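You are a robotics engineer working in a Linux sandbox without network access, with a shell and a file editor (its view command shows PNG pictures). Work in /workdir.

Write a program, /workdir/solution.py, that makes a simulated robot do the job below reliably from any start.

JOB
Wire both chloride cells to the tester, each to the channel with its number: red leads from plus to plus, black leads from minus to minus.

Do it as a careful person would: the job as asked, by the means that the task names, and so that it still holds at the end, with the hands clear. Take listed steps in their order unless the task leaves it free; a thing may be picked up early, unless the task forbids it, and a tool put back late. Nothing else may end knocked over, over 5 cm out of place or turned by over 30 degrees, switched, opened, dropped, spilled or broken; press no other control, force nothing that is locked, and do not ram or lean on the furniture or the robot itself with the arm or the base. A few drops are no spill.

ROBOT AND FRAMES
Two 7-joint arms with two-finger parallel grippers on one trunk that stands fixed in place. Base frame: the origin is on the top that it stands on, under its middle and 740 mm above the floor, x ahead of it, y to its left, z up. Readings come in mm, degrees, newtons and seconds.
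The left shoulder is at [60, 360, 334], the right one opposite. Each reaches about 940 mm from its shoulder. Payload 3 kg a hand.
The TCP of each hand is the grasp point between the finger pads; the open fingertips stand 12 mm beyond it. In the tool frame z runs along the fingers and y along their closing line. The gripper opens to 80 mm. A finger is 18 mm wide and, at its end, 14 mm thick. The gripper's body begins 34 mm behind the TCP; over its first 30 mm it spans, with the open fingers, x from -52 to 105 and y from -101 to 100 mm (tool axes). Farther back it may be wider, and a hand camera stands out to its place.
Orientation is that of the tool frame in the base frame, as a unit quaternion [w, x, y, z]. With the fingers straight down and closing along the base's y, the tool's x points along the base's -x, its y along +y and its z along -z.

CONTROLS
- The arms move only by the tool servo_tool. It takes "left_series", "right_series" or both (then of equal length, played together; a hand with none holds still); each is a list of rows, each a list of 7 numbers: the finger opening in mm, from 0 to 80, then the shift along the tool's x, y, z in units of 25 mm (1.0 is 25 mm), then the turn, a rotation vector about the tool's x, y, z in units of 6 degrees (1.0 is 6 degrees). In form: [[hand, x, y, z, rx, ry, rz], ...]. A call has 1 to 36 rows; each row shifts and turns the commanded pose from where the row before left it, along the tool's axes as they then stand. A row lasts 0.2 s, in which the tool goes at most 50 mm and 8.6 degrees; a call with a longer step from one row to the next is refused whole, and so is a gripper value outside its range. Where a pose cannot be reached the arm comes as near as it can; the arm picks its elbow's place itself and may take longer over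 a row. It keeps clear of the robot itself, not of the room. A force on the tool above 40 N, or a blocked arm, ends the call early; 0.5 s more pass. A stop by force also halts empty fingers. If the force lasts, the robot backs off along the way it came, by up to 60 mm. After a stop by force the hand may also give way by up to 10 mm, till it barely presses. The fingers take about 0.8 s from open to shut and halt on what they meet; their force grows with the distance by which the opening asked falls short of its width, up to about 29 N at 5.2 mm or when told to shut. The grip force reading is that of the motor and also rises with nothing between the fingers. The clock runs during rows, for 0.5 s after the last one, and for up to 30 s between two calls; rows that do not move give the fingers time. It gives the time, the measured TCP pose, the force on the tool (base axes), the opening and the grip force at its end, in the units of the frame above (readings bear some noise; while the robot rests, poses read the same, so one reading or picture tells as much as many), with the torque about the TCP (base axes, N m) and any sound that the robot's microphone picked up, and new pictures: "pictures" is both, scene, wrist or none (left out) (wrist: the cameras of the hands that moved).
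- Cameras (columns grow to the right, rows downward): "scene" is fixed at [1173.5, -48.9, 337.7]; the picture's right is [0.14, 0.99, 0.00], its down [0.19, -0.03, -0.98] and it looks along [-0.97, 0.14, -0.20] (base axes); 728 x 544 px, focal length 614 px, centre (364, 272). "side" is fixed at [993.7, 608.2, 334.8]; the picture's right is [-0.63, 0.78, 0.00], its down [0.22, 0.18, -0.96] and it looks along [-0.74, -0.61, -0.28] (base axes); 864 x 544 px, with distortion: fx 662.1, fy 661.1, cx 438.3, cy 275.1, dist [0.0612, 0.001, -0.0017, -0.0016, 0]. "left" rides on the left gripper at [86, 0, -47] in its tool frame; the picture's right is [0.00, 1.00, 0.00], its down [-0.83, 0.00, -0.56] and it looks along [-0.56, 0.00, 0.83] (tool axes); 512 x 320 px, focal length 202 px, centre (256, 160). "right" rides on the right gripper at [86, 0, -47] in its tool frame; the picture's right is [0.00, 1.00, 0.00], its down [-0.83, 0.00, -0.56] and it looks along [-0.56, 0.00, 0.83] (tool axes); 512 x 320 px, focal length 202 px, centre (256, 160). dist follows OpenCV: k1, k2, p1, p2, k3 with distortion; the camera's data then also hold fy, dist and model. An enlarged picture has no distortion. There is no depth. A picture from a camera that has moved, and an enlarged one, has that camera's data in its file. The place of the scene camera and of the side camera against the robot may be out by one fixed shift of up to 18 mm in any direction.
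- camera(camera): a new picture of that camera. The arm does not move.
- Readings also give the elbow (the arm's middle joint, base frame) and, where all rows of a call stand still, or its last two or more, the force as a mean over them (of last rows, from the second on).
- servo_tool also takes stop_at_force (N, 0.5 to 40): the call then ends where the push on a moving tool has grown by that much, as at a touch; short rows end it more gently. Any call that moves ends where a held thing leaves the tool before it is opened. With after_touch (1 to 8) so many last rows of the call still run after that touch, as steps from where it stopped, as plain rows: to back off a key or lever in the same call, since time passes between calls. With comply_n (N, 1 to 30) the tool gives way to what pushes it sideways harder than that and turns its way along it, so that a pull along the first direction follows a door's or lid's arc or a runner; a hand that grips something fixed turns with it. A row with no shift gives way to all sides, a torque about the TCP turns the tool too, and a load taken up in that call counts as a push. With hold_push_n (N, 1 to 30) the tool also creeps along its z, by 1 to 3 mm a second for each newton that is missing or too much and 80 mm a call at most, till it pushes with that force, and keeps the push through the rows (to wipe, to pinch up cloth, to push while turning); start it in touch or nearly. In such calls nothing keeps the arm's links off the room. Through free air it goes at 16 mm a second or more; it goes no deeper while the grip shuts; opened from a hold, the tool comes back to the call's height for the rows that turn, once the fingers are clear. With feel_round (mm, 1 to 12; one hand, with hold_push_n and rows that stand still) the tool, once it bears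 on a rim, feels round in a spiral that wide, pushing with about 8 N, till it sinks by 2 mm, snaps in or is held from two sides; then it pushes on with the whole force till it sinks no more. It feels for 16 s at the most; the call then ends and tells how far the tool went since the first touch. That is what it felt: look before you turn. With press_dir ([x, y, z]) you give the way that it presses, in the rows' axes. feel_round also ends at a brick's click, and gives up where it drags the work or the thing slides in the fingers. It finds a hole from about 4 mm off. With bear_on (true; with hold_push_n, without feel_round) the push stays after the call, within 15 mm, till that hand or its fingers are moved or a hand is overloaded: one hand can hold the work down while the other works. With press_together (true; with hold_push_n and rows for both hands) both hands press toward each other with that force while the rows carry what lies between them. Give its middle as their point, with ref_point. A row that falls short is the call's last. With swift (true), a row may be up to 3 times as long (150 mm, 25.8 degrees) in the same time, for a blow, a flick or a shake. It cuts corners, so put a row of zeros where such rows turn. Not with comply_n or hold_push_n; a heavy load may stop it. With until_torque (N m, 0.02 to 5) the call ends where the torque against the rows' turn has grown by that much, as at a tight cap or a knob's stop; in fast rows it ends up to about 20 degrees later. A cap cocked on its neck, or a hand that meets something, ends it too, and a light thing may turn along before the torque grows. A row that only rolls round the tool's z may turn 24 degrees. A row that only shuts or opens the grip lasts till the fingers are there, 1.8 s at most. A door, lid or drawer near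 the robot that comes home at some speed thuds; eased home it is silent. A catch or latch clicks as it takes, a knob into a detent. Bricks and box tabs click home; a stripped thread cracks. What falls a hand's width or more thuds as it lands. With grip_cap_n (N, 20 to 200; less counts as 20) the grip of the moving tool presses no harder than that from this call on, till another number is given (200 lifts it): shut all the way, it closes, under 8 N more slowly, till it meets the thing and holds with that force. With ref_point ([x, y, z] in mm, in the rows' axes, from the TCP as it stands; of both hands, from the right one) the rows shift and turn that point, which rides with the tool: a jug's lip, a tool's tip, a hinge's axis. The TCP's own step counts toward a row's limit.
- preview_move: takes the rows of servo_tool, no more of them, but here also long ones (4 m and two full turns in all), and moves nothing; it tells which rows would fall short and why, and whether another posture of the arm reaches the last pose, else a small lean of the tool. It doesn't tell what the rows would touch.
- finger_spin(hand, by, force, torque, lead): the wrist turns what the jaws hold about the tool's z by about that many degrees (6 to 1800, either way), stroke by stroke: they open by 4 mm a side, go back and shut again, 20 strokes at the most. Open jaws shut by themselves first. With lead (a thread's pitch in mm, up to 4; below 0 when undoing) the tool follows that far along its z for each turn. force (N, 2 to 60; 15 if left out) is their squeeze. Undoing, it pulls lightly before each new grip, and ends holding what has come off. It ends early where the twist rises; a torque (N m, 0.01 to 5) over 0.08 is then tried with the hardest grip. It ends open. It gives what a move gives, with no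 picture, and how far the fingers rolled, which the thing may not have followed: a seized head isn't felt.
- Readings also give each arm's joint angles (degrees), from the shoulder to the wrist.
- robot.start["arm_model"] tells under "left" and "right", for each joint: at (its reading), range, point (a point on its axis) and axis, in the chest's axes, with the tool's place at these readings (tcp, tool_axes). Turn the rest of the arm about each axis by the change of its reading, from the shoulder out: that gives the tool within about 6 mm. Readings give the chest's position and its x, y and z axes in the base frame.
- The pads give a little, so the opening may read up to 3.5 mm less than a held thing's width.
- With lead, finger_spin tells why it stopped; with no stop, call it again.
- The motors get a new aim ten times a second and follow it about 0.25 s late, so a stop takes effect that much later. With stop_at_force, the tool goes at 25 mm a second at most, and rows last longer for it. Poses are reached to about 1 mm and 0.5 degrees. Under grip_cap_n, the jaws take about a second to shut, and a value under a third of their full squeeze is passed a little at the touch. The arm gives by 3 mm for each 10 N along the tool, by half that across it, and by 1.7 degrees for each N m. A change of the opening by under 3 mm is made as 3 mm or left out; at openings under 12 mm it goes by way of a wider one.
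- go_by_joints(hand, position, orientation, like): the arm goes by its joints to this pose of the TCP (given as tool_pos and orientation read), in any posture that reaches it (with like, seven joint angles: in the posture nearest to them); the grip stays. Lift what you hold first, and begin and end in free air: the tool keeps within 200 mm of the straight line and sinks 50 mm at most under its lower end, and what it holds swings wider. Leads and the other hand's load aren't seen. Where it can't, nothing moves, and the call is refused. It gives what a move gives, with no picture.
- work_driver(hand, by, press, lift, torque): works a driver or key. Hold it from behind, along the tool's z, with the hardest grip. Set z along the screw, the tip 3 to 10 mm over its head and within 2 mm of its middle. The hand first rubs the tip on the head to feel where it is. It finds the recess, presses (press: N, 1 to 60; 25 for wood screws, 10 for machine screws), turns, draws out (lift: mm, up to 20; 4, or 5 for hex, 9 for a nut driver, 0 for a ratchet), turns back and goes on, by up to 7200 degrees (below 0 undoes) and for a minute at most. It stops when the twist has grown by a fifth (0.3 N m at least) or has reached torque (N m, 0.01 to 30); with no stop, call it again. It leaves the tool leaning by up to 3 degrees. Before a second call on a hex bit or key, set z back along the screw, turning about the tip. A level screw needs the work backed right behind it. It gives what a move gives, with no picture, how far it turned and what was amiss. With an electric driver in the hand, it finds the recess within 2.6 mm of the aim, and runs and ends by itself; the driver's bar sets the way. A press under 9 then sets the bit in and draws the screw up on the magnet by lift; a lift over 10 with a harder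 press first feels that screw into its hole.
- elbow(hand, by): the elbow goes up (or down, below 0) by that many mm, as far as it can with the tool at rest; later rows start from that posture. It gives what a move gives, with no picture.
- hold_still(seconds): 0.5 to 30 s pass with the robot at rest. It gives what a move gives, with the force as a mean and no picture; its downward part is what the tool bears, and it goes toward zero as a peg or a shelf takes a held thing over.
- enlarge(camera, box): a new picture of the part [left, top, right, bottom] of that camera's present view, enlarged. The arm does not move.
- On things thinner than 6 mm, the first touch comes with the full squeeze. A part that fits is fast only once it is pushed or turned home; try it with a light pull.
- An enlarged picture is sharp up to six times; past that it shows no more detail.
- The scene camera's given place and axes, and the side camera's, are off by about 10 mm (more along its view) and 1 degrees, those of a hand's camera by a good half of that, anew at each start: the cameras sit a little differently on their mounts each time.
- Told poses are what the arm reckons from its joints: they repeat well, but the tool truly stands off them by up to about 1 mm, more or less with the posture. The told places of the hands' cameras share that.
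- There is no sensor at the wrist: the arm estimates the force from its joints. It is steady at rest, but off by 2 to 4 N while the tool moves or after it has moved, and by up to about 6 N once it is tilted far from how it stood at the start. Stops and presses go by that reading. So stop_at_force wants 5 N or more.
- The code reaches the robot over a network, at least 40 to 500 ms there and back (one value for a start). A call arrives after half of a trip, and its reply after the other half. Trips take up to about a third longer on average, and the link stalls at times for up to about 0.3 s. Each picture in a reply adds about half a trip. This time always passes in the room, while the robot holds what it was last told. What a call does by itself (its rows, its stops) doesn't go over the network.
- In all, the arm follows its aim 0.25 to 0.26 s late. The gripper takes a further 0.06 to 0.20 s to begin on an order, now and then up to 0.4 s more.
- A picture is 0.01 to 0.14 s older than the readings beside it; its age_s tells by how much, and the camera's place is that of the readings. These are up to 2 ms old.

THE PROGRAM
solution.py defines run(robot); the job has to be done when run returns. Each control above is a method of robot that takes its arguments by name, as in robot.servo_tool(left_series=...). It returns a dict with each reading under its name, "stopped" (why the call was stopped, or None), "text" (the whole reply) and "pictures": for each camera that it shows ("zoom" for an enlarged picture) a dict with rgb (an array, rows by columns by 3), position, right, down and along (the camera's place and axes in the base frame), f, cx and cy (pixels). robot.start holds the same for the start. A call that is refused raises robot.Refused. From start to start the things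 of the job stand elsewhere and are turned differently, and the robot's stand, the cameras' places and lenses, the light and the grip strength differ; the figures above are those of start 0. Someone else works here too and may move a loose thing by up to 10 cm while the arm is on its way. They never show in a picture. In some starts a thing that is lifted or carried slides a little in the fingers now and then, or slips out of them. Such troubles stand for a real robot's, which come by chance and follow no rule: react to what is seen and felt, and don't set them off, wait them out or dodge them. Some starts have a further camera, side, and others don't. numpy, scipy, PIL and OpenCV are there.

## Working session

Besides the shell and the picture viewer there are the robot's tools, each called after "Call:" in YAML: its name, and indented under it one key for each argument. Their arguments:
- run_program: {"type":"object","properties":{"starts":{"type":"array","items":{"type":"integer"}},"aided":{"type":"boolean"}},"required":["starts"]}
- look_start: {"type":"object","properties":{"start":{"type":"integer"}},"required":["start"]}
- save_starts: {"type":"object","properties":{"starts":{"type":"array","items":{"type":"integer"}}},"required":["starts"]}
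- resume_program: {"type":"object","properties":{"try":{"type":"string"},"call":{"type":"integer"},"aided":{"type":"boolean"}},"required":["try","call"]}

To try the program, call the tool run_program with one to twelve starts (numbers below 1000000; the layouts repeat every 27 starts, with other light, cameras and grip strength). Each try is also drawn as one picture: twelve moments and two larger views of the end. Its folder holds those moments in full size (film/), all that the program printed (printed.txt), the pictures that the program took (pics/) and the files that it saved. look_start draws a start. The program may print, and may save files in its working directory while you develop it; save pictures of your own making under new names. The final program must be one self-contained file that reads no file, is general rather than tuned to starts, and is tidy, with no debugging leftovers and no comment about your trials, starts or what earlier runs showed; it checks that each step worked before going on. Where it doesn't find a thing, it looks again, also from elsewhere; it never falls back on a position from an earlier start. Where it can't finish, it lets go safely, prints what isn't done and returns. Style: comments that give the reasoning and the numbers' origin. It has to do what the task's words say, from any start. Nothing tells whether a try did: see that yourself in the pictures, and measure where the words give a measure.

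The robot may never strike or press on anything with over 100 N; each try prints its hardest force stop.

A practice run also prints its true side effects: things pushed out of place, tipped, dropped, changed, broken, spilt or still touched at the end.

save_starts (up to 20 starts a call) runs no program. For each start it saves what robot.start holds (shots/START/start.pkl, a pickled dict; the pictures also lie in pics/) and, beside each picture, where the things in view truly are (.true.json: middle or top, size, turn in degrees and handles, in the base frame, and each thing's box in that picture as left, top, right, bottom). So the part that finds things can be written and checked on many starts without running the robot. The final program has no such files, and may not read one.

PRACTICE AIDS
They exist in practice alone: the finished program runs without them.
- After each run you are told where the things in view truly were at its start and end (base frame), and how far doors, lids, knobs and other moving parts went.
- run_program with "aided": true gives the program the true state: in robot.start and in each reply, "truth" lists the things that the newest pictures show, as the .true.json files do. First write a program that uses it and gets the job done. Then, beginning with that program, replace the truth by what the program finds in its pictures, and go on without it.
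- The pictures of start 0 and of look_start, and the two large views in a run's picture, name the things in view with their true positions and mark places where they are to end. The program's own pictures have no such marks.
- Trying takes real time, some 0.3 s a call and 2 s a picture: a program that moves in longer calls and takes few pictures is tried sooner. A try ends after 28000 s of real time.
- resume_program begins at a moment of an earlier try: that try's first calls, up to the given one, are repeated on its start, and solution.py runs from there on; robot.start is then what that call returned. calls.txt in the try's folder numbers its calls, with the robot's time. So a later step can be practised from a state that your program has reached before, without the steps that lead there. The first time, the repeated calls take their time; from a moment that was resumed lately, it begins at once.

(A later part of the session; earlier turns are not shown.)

```bash
cd /workdir; cat src/f_job.py
```

```text
class Job(Station):
    """Wiring, plug by plug.  Each attempt starts from a fresh look at the bench."""

    def __init__(self, robot):
        super().__init__(robot)
        self.moved_by_us = {}    # for each cell, as (x, y, degrees)
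        self.before_touch = {}
        self.mistaken = []       # places where a close look showed no plug
        self.bad_grips = []      # poses in which a pinch failed
        self.lift_offs = 0

    # -- moving a cell

    def socket_room(self, cell, others=None):
        """The hand's least distance from the other housings while it plugs into this cell."""
        points, others = hand_points(GRIP_OPENING), others or self.obstacles(without=cell)
        return min(clearance(holding(Port("", cell, index).plug(gap)).place(points), others)
                   for gap in (-3, 20, 45) for index in (0, 1))

    def roomy_pose(self, cell):
        """The nearest pose of a cell that lets the hand, which is 204 mm wide, past the tester."""
        others = self.obstacles(without=cell)
        shell = np.vstack([surface(*box) for box in cell.blocks()])
        least = min(clearance(cell.place(shell), others) - 1, 5.0)
        changes = grid(np.arange(0, 101, 4), np.arange(-48, 49, 4), np.arange(-45, 46, 3))
        shares = np.c_[length(changes[:, :2]) / 50, np.abs(changes[:, 2]) / 30]     # of what may stay
        for change in changes[np.argsort(shares.max(1) + 0.2 * shares.sum(1))]:
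            if (self.socket_room(shifted(cell, change), others) > 11 and
                    all(clearance(shifted(cell, k * change).place(shell), others) > least for k in (0.3, 0.6, 1))):
                return shifted(cell, change)
        raise Trouble("no place for the cell leaves room for the hand")

    def touch(self, housing):
        """Call before pushing on a housing: its next measured move is then put down to us."""
        self.before_touch.setdefault(housing, Housing(housing.build, housing.pose))

    def measured(self, housing):
        if housing in self.before_touch and housing.build is CELL:
            change = change_between(self.before_touch.pop(housing), housing)
            self.moved_by_us[housing] = self.moved_by_us.get(housing, 0) + change

    def relocate(self, cell):
        """Measure a cell anew, and search for it if it is no longer where it was."""
        self.use(self.arm_for(*(holding(Port("", cell, index).plug(60)) for index in (0, 1))) or self.arm)
        if not self.face_view(cell):
            cell.pose = self.find_cell(np.sign(cell.pose[1] - self.tester.pose[1]))[0].pose
        self.measured(cell)

    def drag(self, cell, goal):
        """Slide a cell to a goal by the top front edge of its block nearer to the tester."""
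        self.touch(cell)
        side = CELL.sockets[int(cell.pose[1] < self.tester.pose[1])]
        start, end = (Pose(h.place([-1, side, CELL.height - 1]), h.yaw, 35.0) for h in (cell, goal))
        self.use(self.arm_for(start, end) or self.arm)
        arm = self.arm
        arm.opening = 62.0
        self.travel(start.backed(35))
        try:
            if arm.nudge(start.position - arm.pose.position, 5.0, force=10):
                raise Trouble("the fingers met the cell")
            arm.grip(0)
            if abs(arm.width - 45) > 5:
                raise Trouble("the fingers missed the cell's block")
            # Pushed this high up, a cell tips onto an edge and wedges; 3 mm of lift, which the
            # arm's give turns into 10 N, lets the edge under the hand run free.
            arm.move(*(pose.moved(3 * UP) for pose in [start, *start.steps_to(end, 4.0, 1.5)]), end)
        finally:
            if arm.opening == 0:         # the cell has gone as far as the hand
                held = Housing(CELL, [*arm.pose.position[:2], arm.pose.yaw])
                cell.pose = np.array([*held.place([1, -side, 0])[:2], held.yaw])
            arm.grip(62)
            arm.move(arm.pose.backed(45), step=15.0)
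            self.relocate(cell)

    def make_room(self, cell):
        for _ in range(4):
            if self.socket_room(cell) > 6:
                return
            self.relocate(cell)
            self.drag(cell, self.roomy_pose(cell))
        raise Trouble("the cell does not move clear of the tester")

    def displacement(self, cell):
        """Our move of a cell as a share of the 50 mm and 30 degrees that may stay."""
        change = self.moved_by_us.get(cell, np.zeros(3))
        return max(length(change[:2]) / 50, abs(change[2]) / 30)

    def put_back(self, cell):
        """Slide a cell back until it is well within what may stay; pictures err by 2 mm and 1 degree."""
        if self.displacement(cell) > 0.9:
            self.relocate(cell)
            self.drag(cell, shifted(cell, self.moved_by_us[cell] * (0.6 / self.displacement(cell) - 1)))
        if self.displacement(cell) > 0.9:
            raise Trouble("a cell is not back in its place")

    # -- finding a lead

    def lying(self, bench, colour):
        return [plug for plug in bench.plugs(colour) if all(length(plug.front - place) > 8 for place in self.mistaken)]

    def owner(self, plug):
        wires = [wire for wire in self.wires if wire.colour == plug.colour and not wire.done]
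        return min(wires, key=lambda wire: length(wire.spot - plug.front), default=None)

    def loose_ends(self, bench, wire):
        """The lying plugs on this map that belong to the wire's lead, or [] if that is in doubt."""
        wires = [w for w in self.wires if w.colour == wire.colour and not w.done]
        loose = self.lying(bench, wire.colour)[:6]
        owners = [None] * len(loose) + [w for w in wires for _ in w.seated]
        ends = loose + [port.plug() for w in wires for port in w.seated]
        leads = {}
        for pair in bench.pairs(ends):
            owner = next((owners[k] for k in pair if owners[k]), None)
            if owner is None:    # an untouched lead goes to the wire to which it lies nearer
                spot = np.mean([ends[k].front for k in pair], 0)
                owner = min((w for w in wires if not w.seated), key=lambda w: length(w.spot - spot), default=None)
            leads.setdefault(owner, pair)
        if wire in leads:
            return [loose[k] for k in leads[wire] if k < len(loose)]
        # Where the cord cannot be traced, the lead has the plugs that its twin leaves over.
        if len(bench.views) > 1 and all(w in leads for w in wires if w is not wire):
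            taken = [k for w in wires for k in leads.get(w, ())]
            return [plug for k, plug in enumerate(loose) if k not in taken and plug.score > CLEAR][:2 - len(wire.seated)]
        return []

    def whole_bench(self, offset=0.0):
        return self.map_bench(self.tester.pose[1] + offset + np.array([-330, -110, 110, 330]))

    def allot_leads(self):
        """Of the two leads of a colour, each goes to the wire on its side of the bench."""
        bench = self.whole_bench()
        for colour in COLOURS:
            wires = sorted((w for w in self.wires if w.colour == colour), key=lambda w: w.middle[1])
            plugs = bench.plugs(colour)[:6]
            spots = [np.mean([plugs[k].front for k in pair], 0) for pair in bench.pairs(plugs)[:2]]
            for k, wire in enumerate(wires):
                wire.spot = sorted(spots, key=lambda spot: spot[1])[k] if len(spots) == 2 else wire.middle

    def find_lead(self, wire):
        near = np.mean([wire.spot[1]] + [port.plug().front[1] for port in wire.seated])
        for look in (lambda: self.map_bench([near]), self.whole_bench, lambda: self.whole_bench(110.0)):
            bench = look()
            plugs = self.loose_ends(bench, wire)
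            if plugs:
                wire.spot = np.mean([plug.front for plug in plugs], 0)
                return bench, plugs
        self.mistaken.clear()
        if wire.seated:
            self.reel_in(self.map_bench([wire.seated[0].plug().front[1]]), wire.seated[0])
        raise Trouble(f"a {wire.colour} plug was not found")

    def in_the_way(self, bench, wire, port):
        """Another lead's plug that would come to lie under this wire's cord once this port is plugged."""
        return next((plug for colour in COLOURS for plug in self.lying(bench, colour)
                     if plug.score > CLEAR and self.owner(plug) not in (wire, None)
                     and (wire if wire.seated else port).spares(plug) < 0), None)

    def askew(self, bench, wire, plug):
        """A lying plug's yaw, counted so that turning it back by as much leaves no curl in its cord.

        From the seated plug, the cord is to bend by half a turn toward the free port, so its
        middle runs within half a turn of that way.
        """
        if not wire.seated or abs(plug.yaw) < 60:
            return plug.yaw
        due = bench.follow(plug)[1][0] - plug.yaw + (90 if wire.ports[0].seated else -90)
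        return wrap(plug.yaw + due) - due

    # -- taking a plug

    def can_pinch(self, pose):
        fresh = all(length(pose.position - bad.position) > 6 or abs(pose.yaw - bad.yaw) > 12 for bad in self.bad_grips)
        return (fresh and abs(pose.yaw) < 100 and self.arm_for(pose) is not None
                and min(map(self.room, (pose, pose.backed(40), pose.raised_to(TRAVEL_Z)))) > 4)

    def plug_grip(self, bench, plug):
        """The best pose in which to take a plug for plugging, if the fingers fit round it.

        The flat pads turn a plug into line as they close, so the hand may come askew.
        """
        foreign = bench.foreign(plug)
        # A cord across the pin would be lifted and slide back onto the fingers.
        if bench.cover(foreign, plug.front, plug.yaw, (-PIN - 5, 8), (-12, 13)) > 25:
            return None
        for skew, back in itertools.product((0, 10, -10, 20, -20, 30, -30), GRIP_BACK + np.array([0, -3, 2])):
            pose = Pose.pinching(plug.at(back), plug.yaw + skew)
            if bench.cover(foreign, plug.at(back), pose.yaw, *FOOTPRINT) < 20 and self.can_pinch(pose):
                return pose
        return None

    def tug_grip(self, bench, wire, plug, lifting=False):
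        """Where to take a lead in order to move its plug.

        Near the plug is best, for there the stiff cord steers it, but never inside a loop,
        which would catch on the fingers.  To be lifted, the plug itself has to be taken,
        by its pin if another plug lies beside its body.
        """
        foreign, cord, askew = bench.foreign(plug), bench.follow(plug)[0][0], self.askew(bench, wire, plug)
        places = [(back, plug.at(back), plug.yaw) for back in (-22, -12, -2, 8, 18, 26)]
        places += [(BODY + BOOT + k * bench.STEP, np.array([*cord[k], 0]), yaw_of(cord[k + 1] - cord[k - 1]))
                   for k in range(2, 32, 2) if not lifting]
        grips, pull = [], 0.0
        for back, point, yaw in places:
            if back > 0:
                ways = [(point, skew, FOOTPRINT) for skew in (0, 15, -15, 30, -30)]
            else:
                ways = [(point + aside * heading(yaw + 90), 0, PIN_FOOTPRINT) for aside in (0, -2, 2) if lifting and back == -12]
            looped = any(w.beyond_loop(point) < 10 for w in self.wires if w.done)
            for middle, skew, footprint in ways:
                cost = 3 * bench.cover(foreign, middle, yaw + skew, *footprint) + abs(back - 18) + 300 * looped + abs(skew) / 2
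                for flip, lean in itertools.product((0, 180), (0.0, 20.0, LEAN)):
                    pose = Pose.pinching(middle, wrap(yaw + skew + flip), lean)
                    due = pose.yaw - skew - askew - wrap(yaw - plug.yaw)     # but the hand turns only so far
                    grip = Grip(pose, back, np.clip(due, -90, 90), pull, yaw)
                    grips.append((cost + abs(due - grip.yaw) / 4 + abs(lean - 20) / 4, grip))
            if not lifting and bench.cover(foreign, point, yaw, (-5, 6), (-12, 13)) > 15:
                pull = back + PIN + 20
        for _, grip in sorted(grips, key=lambda grip: grip[0]):
            if self.can_pinch(grip.pose):
                return grip
        self.bad_grips.clear()
        raise Trouble("the fingers fit nowhere on the lead")

    def pinch(self, pose, widths=(1, 25), opening=GRIP_OPENING):
        """Come down until the fingertips touch the bench, and close on something of these widths."""
        arm = self.arm
        arm.opening = opening
        self.travel(pose.moved(12 * UP), step=25.0)
        touched = arm.nudge(pose.position - 6 * UP - arm.pose.position, 2.5, force=6)
        if touched and arm.pose.position[2] < pose.position[2] + 3:
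            arm.grip(0)
            if widths[0] < arm.width < widths[1]:
                return
        self.bad_grips.append(pose)
        self.let_go()
        raise Trouble("the fingers did not get hold of the lead")

    def let_go(self):
        """Open and draw back along the fingers, so that a cord that lies on them slides off."""
        self.arm.grip(GRIP_OPENING)
        self.arm.move(self.arm.pose.backed(40), step=10.0)

    def free_place(self, bench, wire, near, grip, allowed=lambda front: True):
        """The hand's pose for laying a plug, facing the housings, in a clear place close to near."""
        places, ink = [], sum(bench.ink.values()) + 0.3 * (1 - bench.seen)
        loops = [w for w in self.wires if (w.seated or w.clearings) and w is not wire]
        for x, y in grid(np.arange(340, 540, 14), near[1] + np.arange(-224, 225, 14)):
            plug = Plug(wire.colour, np.array([x, y, BODY_RADIUS]), 0.0)
            span = max([length(port.plug().at(BODY + BOOT) - plug.at(BODY + BOOT)) for port in wire.seated], default=0)
            # The cord needs 90 mm for its two bends, and the bench ends at 590 mm.
            if span < CORD - 90 and x + max(grip.back, BODY) < 570 and allowed(plug.front):
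                # When let go, a plug springs up to 25 mm aside.
                trapped = sum(max(25 - loop.spares(plug), 0) for loop in loops)
                cost = bench.cover(ink, plug.front, 0, (-20, 60), (-36, 37)) / 2 + length(plug.front[:2] - near[:2])
                places.append((cost + 10 * trapped, plug))
        for _, plug in sorted(places, key=lambda place: place[0]):
            pose = Pose.pinching(plug.at(grip.back), grip.yaw, grip.pose.lean)
            if min(self.room(holding(plug)), self.room(pose)) > 25 and self.arm.spare_reach(pose) > 0:
                wire.spot = plug.front
                return pose
        raise Trouble("there is no free place for a plug")

    def set_down(self, pose):
        """Lay what the fingers hold on the bench, drawing it out straight, and let go."""
        arm = self.arm
        try:
            self.travel(pose.moved([-15, 0, 18]), step=20.0, ceiling=TRAVEL_Z)
            arm.nudge(pose.position + 2 * UP - arm.pose.position, 3.0, force=6)
        except Trouble:
            arm.nudge((pose.position[2] + 2 - arm.pose.position[2]) * UP, 3.0, force=6)
            raise
< truncated lines 274-290 >
...ch, wire, self.hover_look(bench, crossing.upper)[0], lifting=True)
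        self.use(self.arm_for(grip.pose))
        goal = self.free_place(bench, wire, crossing.lower.front, grip, lambda front: -150 < crossing.bearing(front) < -20)
        self.pinch(grip.pose, opening=PIN_OPENING if grip.back < 0 else GRIP_OPENING)
        self.set_down(goal)

    def tug(self, bench, wire, plug):
        """Move a plug that is covered, askew, hemmed in or in the way to where it can be taken."""
        aim, crossing = wire.port_for(plug).plug().front, self.tangle(bench, plug)
        if crossing and (length(crossing.place - plug.front[:2]) < 100 or crossing.hooks(plug, aim)):
            return self.lift_off(bench, crossing)
        grip = self.tug_grip(bench, wire, plug)
        self.use(self.arm_for(grip.pose))
        near = np.array([np.clip(plug.front[0], 420, 470), np.clip(aim[1], plug.front[1] - 300, plug.front[1] + 300)])
        goal = self.free_place(bench, wire, near, grip)
        self.pinch(grip.pose)
        self.draw(grip.pull * heading(grip.along))
        self.set_down(goal)

    def draw(self, pull):
        """Draw what the fingers hold along the bench, as far as the hand has room."""
        shares = [k for k in (1.0, 0.7, 0.4) if self.can_pinch(self.arm.pose.moved(k * pull))]
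        if shares and pull.any():
            self.arm.nudge(shares[0] * pull + 5 * UP, 6.0, force=SNAG)

    def reel_in(self, bench, port):
        """Draw a hidden end into the open by its cord, which is traced from the seated end."""
        cord = bench.follow(port.plug())[0][0]
        for k in (31, 27, 23):           # it reaches the bench after about 110 mm
            yaw = yaw_of(cord[k + 1] - cord[k - 1])
            pose = Pose.pinching(cord[k], wrap(2 * yaw) / 2, 20.0)
            if self.can_pinch(pose):
                self.use(self.arm_for(pose))
                self.pinch(pose)
                self.draw(-90 * heading(yaw))
                return self.let_go()

    def hover_look(self, bench, plug):
        """A close look on the way to a plug, which may have been moved meanwhile.

        Returns the plug, and whether it shows clearly enough to take it for plugging.
        """
        arm = self.arm
        arm.opening = 80.0
        poses = [Pose.pinching(plug.at(GRIP_BACK), share * np.clip(plug.yaw, -60, 60), lean).moved(lift * UP)
                 for lift, lean in ((75, LEAN), (130, 30.0), (190, 30.0)) for share in (1, 0.5, 0)]
        pose = next((p for p in poses if self.room(p, arm.opening) > 10 and arm.spare_reach(p) > 0), None)
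        if pose is None:
            return plug, False
        self.travel(pose)
        view = arm.look(plug.at(BODY / 2), 1.6)
        bench.add(view, self.hidden())
        for seen in bench.plugs(plug.colour):
            if length(seen.at(BODY / 2) - plug.at(BODY / 2)) < 15:
                fitted = fit_plug(view, seen, 4)
                return fitted or seen, bool(fitted) or seen.score > 0.9
        # From here a hanging cord may hide it, but then two thirds of its place show ink.
        if plug.score > 0.9 and bench.cover(sum(bench.ink.values()), plug.front, plug.yaw, (0, 30), (-5, 6)) > 220:
            return plug, False
        self.mistaken.append(plug.front)
        raise Trouble("the plug is not where it was seen")

    # -- plugging in

    def follow_housing(self, housing):
        """Fit a housing to a picture from here."""
        view = self.arm.look()
        fitted = fit_housing(view, housing, 8) or fit_housing(view, housing, 24)
        if fitted is None:
            raise Trouble("a housing is not where it was seen")
        housing.pose = fitted.pose
        self.measured(housing)

    def line_up(self, port, front):
        """Hold the pin 4 mm before a socket, going by close pictures of socket and plug.

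        front tells where the plug's front should lie in the tool frame; the measured place
        is returned with the hand's pose for it.
        """
        arm = self.arm
        self.travel(carrying(port.plug(PIN + 42), front).raised_to(TRAVEL_Z), step=20.0, ceiling=TRAVEL_Z)
        self.follow_housing(port.housing)
        if port.housing is not self.tester and self.socket_room(port.housing) < 3:
            raise Trouble("the hand no longer fits before the cell")
        arm.move(carrying(port.plug(PIN + 8), front), step=10.0, force=SNAG)
        held = Plug(port.plug().colour, arm.pose.place(front), arm.pose.yaw)
        seen = fit_held(arm.look(held.at(8), 3.0), held) if arm.width > 9 else None
        if seen is None or length(seen - held.front) > 7:
            raise Trouble("the plug has slipped in the fingers")
        return front + (seen - held.front) @ arm.axes

    def depth(self, port, front):
        """How far the pin of the held plug is in a socket."""
        return PIN - port.housing.local(self.arm.pose.place(front))[0]

    def find_hole(self, port, front):
        """Feel for the hole with a light push; a hard one beside it would tilt the plug."""
        arm, out = self.arm, heading(port.housing.yaw)
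        for aside, up in SEARCH:
            start = carrying(port.plug(PIN + 4), front).moved(aside * heading(port.housing.yaw + 90) + up * UP)
            arm.settle(start)
            # A stop relaxes the arm, so a pin that only rubbed in the hole goes on at a second push.
            for _ in range(2):
                arm.nudge((self.depth(port, front) - 12) * out, 2.0, force=8)
                if not 1.5 < self.depth(port, front) < 8:
                    break
            if self.depth(port, front) > 4.5:
                return
            arm.move(start, step=5.0)
        raise Trouble("the pin does not find the hole")

    def push_home(self, port, front):
        """Push the held plug, twisting it to and fro under the load; tells whether it snapped in.

        The socket's spring takes 12 N.  Friction on the pin can double that, but vanishes
        along the pin while it turns, which keeps the push below the 18 N that slide a cell.
        """
        arm, out = self.arm, heading(port.housing.yaw)
        for level in (12.0, 14.0, 16.0, 18.0):
            for _ in range(5):
                missing = level - arm.read("contact_force") @ out
                if missing < 1 or self.depth(port, front) > PIN + 3:
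                    break
                # Arm and pads give 1 mm to 2 N, and the leaning hand rises by a sixth of that.
                arm.nudge(min(missing / 2, 4.0) * (-out - UP / 6), 2.0)
                if arm.heard("snap"):
                    return True
            arm.twist(out, front, TWIST)
            if arm.heard("snap"):
                return True
        return False

    def draw_out(self, port, front):
        """Pull the held plug out of its socket if that takes less force than drags a cell along."""
        out = heading(port.housing.yaw)
        for _ in range(4):
            if not self.arm.nudge((self.depth(port, front) + 10) * out, 3.0, force=9):
                return True
            self.arm.twist(out, front, TWIST)
        return False

    def lay_back(self, bench, wire, port):
        """Put the plug in the hand on the bench, where it will settle for a new grip."""
        arm = self.arm
        arm.nudge(25 * heading(arm.pose.yaw), 4.0, force=SNAG)
        wire.spot = port.plug(110).front
        try:
            place = self.free_place(bench, wire, wire.spot, Grip(arm.pose, GRIP_BACK))
        except Trouble:
            place = Pose.pinching(arm.pose.position + 40 * heading(arm.pose.yaw), arm.pose.yaw)
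        self.set_down(place)

    def insert(self, bench, wire, port, front):
        """Put the plug in the hand into a port, or else lay it back on the bench."""
        try:
            front = self.line_up(port, front)
            self.touch(port.housing)
            self.find_hole(port, front)
            # From 11 mm on a pin stays in when let go, and goes home from a new grip.
            if not self.push_home(port, front) and self.depth(port, front) < 11 and self.draw_out(port, front):
                raise Trouble("the pin jams in the socket's mouth")
        except Trouble:
            self.lay_back(bench, wire, port)
            raise
        port.seated = True
        self.let_go()

    def inspect(self, port):
        """How far the plug in a socket stands proud, or None if there is none."""
        pose = holding(port.plug(PIN + 42)).raised_to(TRAVEL_Z + 10)
        self.use(self.arm_for(pose) or self.arm)
        self.arm.opening = GRIP_OPENING
        self.travel(pose)
        self.follow_housing(port.housing)
        return gap_at(self.arm.look(port.plug().at(20), 3.0), port.plug())

    def push_again(self, port, gap):
        """Take a plug that stands proud where it is: the socket has set it straight."""
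        arm, pose = self.arm, holding(port.plug(gap))
        self.touch(port.housing)
        self.travel(pose.moved(20 * UP), step=20.0)
        try:
            if arm.nudge(pose.position - arm.pose.position, 3.0, force=10):
                raise Trouble("the fingers met something at the socket")
            arm.settle(pose)
            arm.grip(0)
            if arm.width < PLUG_WIDTHS[0]:
                port.seated = False
                raise Trouble(f"there is no plug at {port.name}")
            self.push_home(port, (port.plug(gap).front - arm.pose.position) @ arm.axes)
        finally:
            self.let_go()

    def confirm(self, port):
        """See that a plug is home, and push it home if it is not."""
        for _ in range(4):
            gap = self.inspect(port)
            if gap is not None and gap < PROUD:
                return
            # Where the picture shows no plug, the fingers tell if there really is none.
            self.push_again(port, gap or 0.0)
        raise Trouble(f"the plug at {port.name} does not go home")

    def plug_in(self, bench, wire, plug):
        """One attempt at a plug, or else at laying it out for the next attempt."""
        port = wire.port_for(plug)
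        arm = self.arm_for(taking(plug), holding(port.plug()), holding(port.plug(PIN + 42)))
        self.use(arm or self.arm_for(taking(plug)) or self.arm)
        plug, clear = self.hover_look(bench, plug)
        crossing = self.tangle(bench, plug)
        if crossing and crossing.hooks(plug, port.plug().front):
            return self.lift_off(bench, crossing)
        pose = self.plug_grip(bench, plug) if clear and arm and abs(self.askew(bench, wire, plug)) < 180 else None
        if pose is None or arm.spare_reach(pose) < -10:
            return self.tug(bench, wire, plug)
        self.pinch(pose, PLUG_WIDTHS)
        tips = pose.place([-9.0, 0, 12])
        front = tips + BODY_RADIUS * UP - length(tips[:2] - plug.front[:2]) * heading(pose.yaw)
        self.insert(bench, wire, port, (front - arm.pose.position) @ arm.axes)
        self.confirm(port)

    # -- the whole job

    @staticmethod
    def attempt(tries, step, *arguments):
        """Take a step, again after each trouble; tells whether it worked in the end."""
        for _ in range(tries):
            try:
                step(*arguments)
                return True
            except Trouble as trouble:
                print(f"{step.__name__}: {trouble}")
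        return False

    def choose(self, bench, wire, plugs):
        """Which of a lead's two loose plugs goes in first."""
        def drawbacks(plug, left):
            port, crossing = wire.port_for(plug), self.tangle(bench, plug)
            others = [w for w in self.wires if w is not wire]
            return (self.in_the_way(bench, wire, port) is not None,
                    self.plug_grip(bench, plug) is None or bool(crossing and crossing.hooks(plug, port.plug().front)),
                    # The plug left lying should be clear of the other cords' places, and it is
                    # disturbed least if the two end about 150 mm apart.
                    any(place.spares(left) < 0 for w in others for place in ([w] if w.seated else w.ports)),
                    abs(length(port.plug().front - left.front) - 150))

        return min(zip(plugs, plugs[::-1]), key=lambda pair: drawbacks(*pair))[0] if len(plugs) == 2 else plugs[0]

    def advance(self, wire, first=None):
        """One step toward connecting a wire, beginning with the plug first if one is given.

        A cord that is plugged in hangs in the air.  A plug taken from under it would hook it
        over the fingers, so what it will cover is first plugged in or moved.
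        """
        self.make_room(wire.cell)
        bench, plugs = self.find_lead(wire)
        plug = min(plugs, key=lambda p: length(p.front - first.front)) if first else self.choose(bench, wire, plugs)
        blocker = self.in_the_way(bench, wire, wire.port_for(plug)) if wire.clearings < 6 else None
        if blocker is None:
            return self.plug_in(bench, wire, plug)
        wire.clearings += 1
        other = self.owner(blocker)
        if first is None and self.in_the_way(bench, other, other.port_for(blocker)) is None:
            return self.advance(other, blocker)
        self.use(self.arm_for(taking(blocker)) or self.arm)
        self.tug(bench, other, self.hover_look(bench, blocker)[0])

    def connect(self, wire):
        """Both plugs of a wire, beginning with a look at its cell, which may have been moved."""
        self.relocate(wire.cell)
        for _ in range(8):
            if not wire.done:
                self.advance(wire)
        if not wire.done:
            raise Trouble(f"the {wire.colour} lead does not come to lie well")

    def work(self):
        """Returns what is left undone."""
        if not (self.attempt(3, self.survey) and self.attempt(3, self.allot_leads)):
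            return ["all four leads"]
        side = self.arm.side
        for _ in range(3):
            for wire in sorted(self.wires, key=lambda w: -side * w.middle[1]):
                self.attempt(6, self.connect, wire)
            # Later work may have tugged at a plug that was home.
            unsure = [port for wire in sorted(self.wires, key=lambda w: side * w.middle[1]) for port in wire.seated
                      if not self.attempt(1, self.confirm, port)]
            if not unsure and all(wire.done for wire in self.wires):
                break
        undone = [f"the plug at {port.name}" for port in self.ports if not port.seated or port in unsure]
        return undone + ["putting a cell back" for cell in self.cells if not self.attempt(3, self.put_back, cell)]

    def withdraw(self):
        """Every step lets go by itself, so the hand at work only has to leave."""
        if not self.attempt(2, self.park):
            self.arm.move(self.arm.pose.raised_to(self.arm.parking.position[2]), step=10.0)


def run(robot):
    job = Job(robot)
    undone = job.work()
    job.attempt(1, job.withdraw)
    print("Not done: " + ", ".join(undone) if undone else "Both cells are wired to their channels.")
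```

```bash
cd /workdir; sed -n 268,295p src/f_job.py; cat src/e_station.py
```

```text
        try:
            self.travel(pose.moved([-15, 0, 18]), step=20.0, ceiling=TRAVEL_Z)
            arm.nudge(pose.position + 2 * UP - arm.pose.position, 3.0, force=6)
        except Trouble:
            arm.nudge((pose.position[2] + 2 - arm.pose.position[2]) * UP, 3.0, force=6)
            raise
        finally:
            self.let_go()

    def tangle(self, bench, plug):
        """The plug's first crossing, unless so many were undone that the pictures must have misled."""
        crossing = bench.crossing(plug) if self.lift_offs < 8 else None
        return crossing if crossing and self.owner(crossing.upper) else None

    def lift_off(self, bench, crossing):
        """Undo a crossing by carrying the upper plug over the lower one.

        Cords that are hooked together follow any pull, so this is the only way to part them.
        """
        self.lift_offs += 1
        wire = self.owner(crossing.upper)
        self.use(self.arm_for(taking(crossing.upper)) or self.arm)
        grip = self.tug_grip(bench, wire, self.hover_look(bench, crossing.upper)[0], lifting=True)
        self.use(self.arm_for(grip.pose))
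        goal = self.free_place(bench, wire, crossing.lower.front, grip, lambda front: -150 < crossing.bearing(front) < -20)
        self.pinch(grip.pose, opening=PIN_OPENING if grip.back < 0 else GRIP_OPENING)
        self.set_down(goal)



# ----------------------------------------------------------------------------------- job

GRIP_BACK = 24.0             # the fingertips take a plug's body this far behind its front
GRIP_OPENING = 24.0          # 5 mm of play on either side of a plug
PIN_OPENING = 12.0           # 4 mm on either side of a pin
PLUG_WIDTHS = (10.4, 13.6)   # the opening on a plug: its 13 mm, less the give of the pads
TWIST = 4.0                  # of a plug in its socket; that swings the hand's body by 6 mm
FOOTPRINT = (-17, 15), (-27, 28)             # of the open fingers up to a plug's height: along, across
PIN_FOOTPRINT = (-10, 11), (-20, 21)         # the same at a pin
SNAG = 9.0                   # a carried lead may pull this hard; 10 N across a plug swing its cell round
PROUD = 1.8                  # a plug that has not snapped in stands 3.5 mm out; pictures err by 1 mm
# Offsets (sideways, up) at which to feel for a hole: a honeycomb whose cells the hole covers.
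SEARCH = ((0, 0), (-1.7, -1), (1.7, 1), (1.7, -1), (-1.7, 1), (0, -2), (0, 2))


@dataclass(eq=False)
class Port:
    """A socket that is to get a plug."""
    name: str
    housing: Housing
    index: int
    seated: bool = False

    def plug(self, gap=0.0):
        """A plug in line with the socket, its body's front so far from the face."""
        front = self.housing.socket(self.index) + gap * heading(self.housing.yaw)
        return Plug(COLOURS[self.index % 2], front, self.housing.yaw)

    def spares(self, plug):
        """By how much a cord that hangs from here, 130 mm far, misses a lying plug and the fingers."""
        out, aside, _ = self.housing.local(plug.at(BODY / 2)) - self.housing.local(self.plug().front)
        return np.hypot(max(out - 130, 0), aside) - 32


@dataclass(eq=False)
class Wire:
    """A connection to make: its two ports, in the order of their y, and where its lead lay."""
    colour: str
    ports: list
    spot: np.ndarray = None
    clearings: int = 0       # how often other plugs were taken out of its way

    @property
    def seated(self):
        return [port for port in self.ports if port.seated]

    @property
    def middle(self):
        return np.mean([port.plug(100).front for port in self.ports], 0)

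    @property
    def done(self):
        return len(self.seated) == 2

    @property
    def cell(self):
        return next(port.housing for port in self.ports if port.housing.build is CELL)

    def port_for(self, plug):
        """The ends keep their order along y, so that the cord gets no twist."""
        free = [port for port in self.ports if not port.seated]
        return free[-1] if plug.front[1] > self.spot[1] else free[0]

    def beyond_loop(self, point):
        """How far a point lies outside the loop in which the cord lies once both plugs are in.

        The stiff cord forms two legs and a half circle, and loses 7 mm by sagging to the bench.
        """
        first, second = (port.plug().at(BODY + BOOT) for port in self.ports)
        axes = turn("z", self.cell.yaw / 2)
        radius = abs((second - first) @ axes[:, 1]) / 2
        out, aside, _ = (point - (first + second) / 2) @ axes
        return np.hypot(max(out - (CORD - np.pi * radius) / 2 + 7, 0), aside) - radius

    def spares(self, plug):
        """By how much the loop misses a lying plug and the fingers that come to take it."""
        return min(self.beyond_loop(plug.at(-PIN)) - 20, self.beyond_loop(plug.at(GRIP_BACK)) - 38)


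@dataclass
class Grip:
    """A way to take a lead in order to move its plug."""
    pose: Pose
    back: float              # along the lead from the plug's front; below 0 on the pin
    yaw: float = 0.0         # the hand's yaw for laying it down
    pull: float = 0.0        # by which the plug comes out from under the cords on it
    along: float = 0.0       # the lead's yaw there


def holding(plug):
    """The hand's pose when it holds a plug that is placed like this."""
    return Pose.pinching(plug.at(GRIP_BACK), plug.yaw).moved(UP * (plug.front[2] - BODY_RADIUS))


def taking(plug):
    """Roughly the pose for taking a lying plug, to choose the arm by."""
    return holding(Plug(plug.colour, plug.front, np.clip(plug.yaw, -60, 60)))


def carrying(plug, front):
    """The same for a plug whose front is known to lie here in the tool frame."""
    pose = Pose(plug.front, plug.yaw)
    return pose.moved(-pose.axes @ front)


def shifted(cell, change):
    """A cell with its middle shifted and turned by (x, y, degrees)."""
    yaw = cell.yaw + change[2]
    return Housing(CELL, [*(cell.middle + CELL.depth / 2 * heading(yaw))[:2] + change[:2], yaw])


def change_between(before, after):
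    return np.array([*(after.middle - before.middle)[:2], after.yaw - before.yaw])


class Station:
    """What stands on the bench, and how the arms get about between it."""

    def __init__(self, robot):
        self.arms = [Arm(robot, "right", -1), Arm(robot, "left", 1)]
        self.arm = None      # the one at work; the other is parked
        self.tester = None
        self.cells = []
        self.wires = []

    @property
    def housings(self):
        return [h for h in (self.tester, *self.cells) if h is not None]

    @property
    def ports(self):
        return [port for wire in self.wires for port in wire.ports]

    def obstacles(self, without=None):
        found = []
        for housing in self.housings:
            sides = [housing.build.sockets[p.index] for p in self.ports if p.housing is housing and p.seated]
            plugs = [([0, s - 8, SOCKET_Z - 7], [BODY + 5, s + 8, SOCKET_Z + 7]) for s in sides]
            if housing is not without:
                found.append((housing, np.array(housing.blocks() + plugs, float)))
        return found

    def room(self, pose, opening=GRIP_OPENING, without=None):
        return clearance(pose.place(hand_points(opening)), self.obstacles(without))

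    def use(self, arm):
        if self.arm is not arm:
            self.park()
            self.arm = arm

    def park(self):
        if self.arm is not None:
            self.travel(self.arm.parking)
            self.arm = None

    def arm_for(self, *poses):
        """The arm at work if it reaches all these poses with some to spare, else the better one."""
        spare = {arm: min(arm.spare_reach(pose) for pose in poses) for arm in self.arms}
        best = max(self.arms, key=lambda arm: min(spare[arm], 60) + 45 * (arm is self.arm and spare[arm] > 0))
        return best if spare[best] > -10 else None

    def travel(self, goal, step=40.0, ceiling=260.0):
        """Go to a pose above the leads, straight if that is clear, else further out or higher up."""
        arm = self.arm
        start, goal_above = arm.pose.raised_to(TRAVEL_Z), goal.raised_to(TRAVEL_Z)
        opening = max(arm.opening, arm.width)
        needed = min(12.0, self.room(start, opening) - 1, self.room(goal_above, opening) - 1)
        for out, height in itertools.product((0, 30, 60, 100, 140), (TRAVEL_Z, ceiling)):
            middle = [p.moved(out * heading(0)).raised_to(height) for p in (start, goal_above)]
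            for way in ([goal_above], [middle[0], goal_above], [middle[1], goal_above], [*middle, goal_above]):
                poses = [p for a, b in zip([start, *way], way) for p in a.steps_to(b, 15.0)]
                if all(self.room(p, opening) >= needed and arm.spare_reach(p) > -15 for p in poses):
                    return arm.move(start, *way, goal, step=step, force=SNAG if arm.opening == 0 else None)
        raise Trouble("there is no clear way for the hand")

    def search(self, stations):
        """Look at the row of housings from these places along the bench, one after the other."""
        for y in stations:
            pose = Pose.with_camera_at([455, y, 275], 0, 58)
            if self.arm.spare_reach(pose) > 0:
                self.travel(pose)
                view = self.arm.look()
                yield view, [housing for _, housing in find_housings(view)]

    def calibrate_camera(self):
        """Four pictures of the tester, turned toward this arm as far as its reach demands."""
        arm, tester = self.arm, self.tester
        for shift in np.linspace(0, 1, 5) * arm.side:
            aim = tester.place([0, 60 * shift, 65])
            poses = [Pose.with_camera_at(aim + out * heading(yaw) + up * UP, yaw, lean)
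                     for out, up, bearing, lean in ((155, 205, 30 * arm.side, 55), (150, 205, 0, 60),
                                                    (155, 205, -30 * arm.side, 55), (85, 215, 0, 36))
                     for yaw in [tester.yaw + bearing + 25 * shift]]
            if min(map(arm.spare_reach, poses)) > 10:
                break
        views = []
        for pose in poses:
            self.travel(pose)
            views.append(arm.look(tester.place([0, 0, 65]), 1.5))
        arm.mount, fitted = calibrate(views, tester)
        tester.pose = fitted.pose
        return views

    def face_view(self, housing):
        """A close picture of a cell's face, to which its pose is fitted."""
        for swing in (0, 20, -20, 40, -40):
            yaw = housing.yaw + swing
            pose = Pose.with_camera_at(housing.place([0, 0, 240]) + 130 * heading(yaw), yaw, 58)
            if self.arm.spare_reach(pose) > 0 and self.room(pose, self.arm.opening) > 15:
                self.travel(pose)
                view = self.arm.look(housing.place([0, 0, 80]), 1.8)
                fitted = fit_housing(view, housing, 12)
                if fitted:
                    housing.pose = fitted.pose
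                    return view
        return None

    def find_cell(self, side):
        """The cell on this side of the tester and a close picture of it."""
        middle = self.tester.pose[1]
        # With the hand's room between them, a cell's middle is about 260 mm from the tester's.
        for _, housings in self.search(middle + side * np.array([260, 340, 180, 440])):
            for cell in housings:
                if cell.build is CELL and side * (cell.pose[1] - middle) > TESTER.half_width:
                    view = self.face_view(cell)
                    if view:
                        return cell, view
        raise Trouble("a cell was not found")

    def find_tester(self):
        for arm in self.arms:
            self.use(arm)
            for _, housings in self.search(arm.side * np.array([60, 220, -80, 380])):
                for housing in housings:
                    if housing.build is TESTER:
                        self.tester = housing
                        try:
                            return self.calibrate_camera()
                        except Trouble:
                            self.tester = None
        raise Trouble("the tester was not found")

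    def survey(self):
        """Calibrate both cameras, find the housings and read which cell belongs to which channel."""
        self.arm, self.tester, self.cells = None, None, []
        for arm in sorted(self.arms, key=lambda a: -a.side * a.pose.position[1]):
            arm.move(arm.pose.raised_to(arm.parking.position[2]), arm.parking)
        views = self.find_tester()
        cell_twos, first = {}, self.arm
        for arm in sorted(self.arms, key=lambda a: a is not first):
            if arm is not first:
                self.use(arm)
                views += self.calibrate_camera()
            cell, view = self.find_cell(arm.side)
            self.cells.append(cell)
            cell_twos[cell] = sum(looks_like_two(view, cell, side) for side in (-1, 1))
        channel_twos = {side: sum(looks_like_two(view, self.tester, side) for view in views) for side in (-1, 1)}
        for number, cell, side in zip((1, 2), sorted(cell_twos, key=cell_twos.get), sorted(channel_twos, key=channel_twos.get)):
            for index, (colour, pole) in enumerate(zip(COLOURS, ("minus", "plus"))):
                ports = [Port(f"cell {number} {pole}", cell, index),
                         Port(f"channel {number} {pole}", self.tester, index + 1 + side)]
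                self.wires.append(Wire(colour, sorted(ports, key=lambda port: port.plug().front[1])))

    def hidden(self):
        """What hides the bench in a picture: housings, seated plugs and the fingers."""
        return self.arm.finger_shadows() + [housing.place(corners(low - 2, high + 2))
                                            for housing, boxes in self.obstacles() for low, high in boxes]

    def map_bench(self, stations):
        """From straight above, with the fingers beyond the bench's edge as far as the reach allows."""
        bench = BenchMap()
        for y in sorted(stations, key=lambda y: abs(y - self.arm.pose.position[1]) if self.arm else y):
            poses = [Pose.with_camera_at([x, y, 330], 0, lean) for x, lean in ((520, 36), (490, 30), (460, 24))]
            arm = self.arm_for(poses[-1])
            if arm:
                self.use(arm)
                arm.opening = 80.0
                self.travel(next((p for p in poses if arm.spare_reach(p) > 0), poses[-1]))
                bench.add(arm.look(np.array([430, y, 0.0]), 1.3), self.hidden())
        return bench
```

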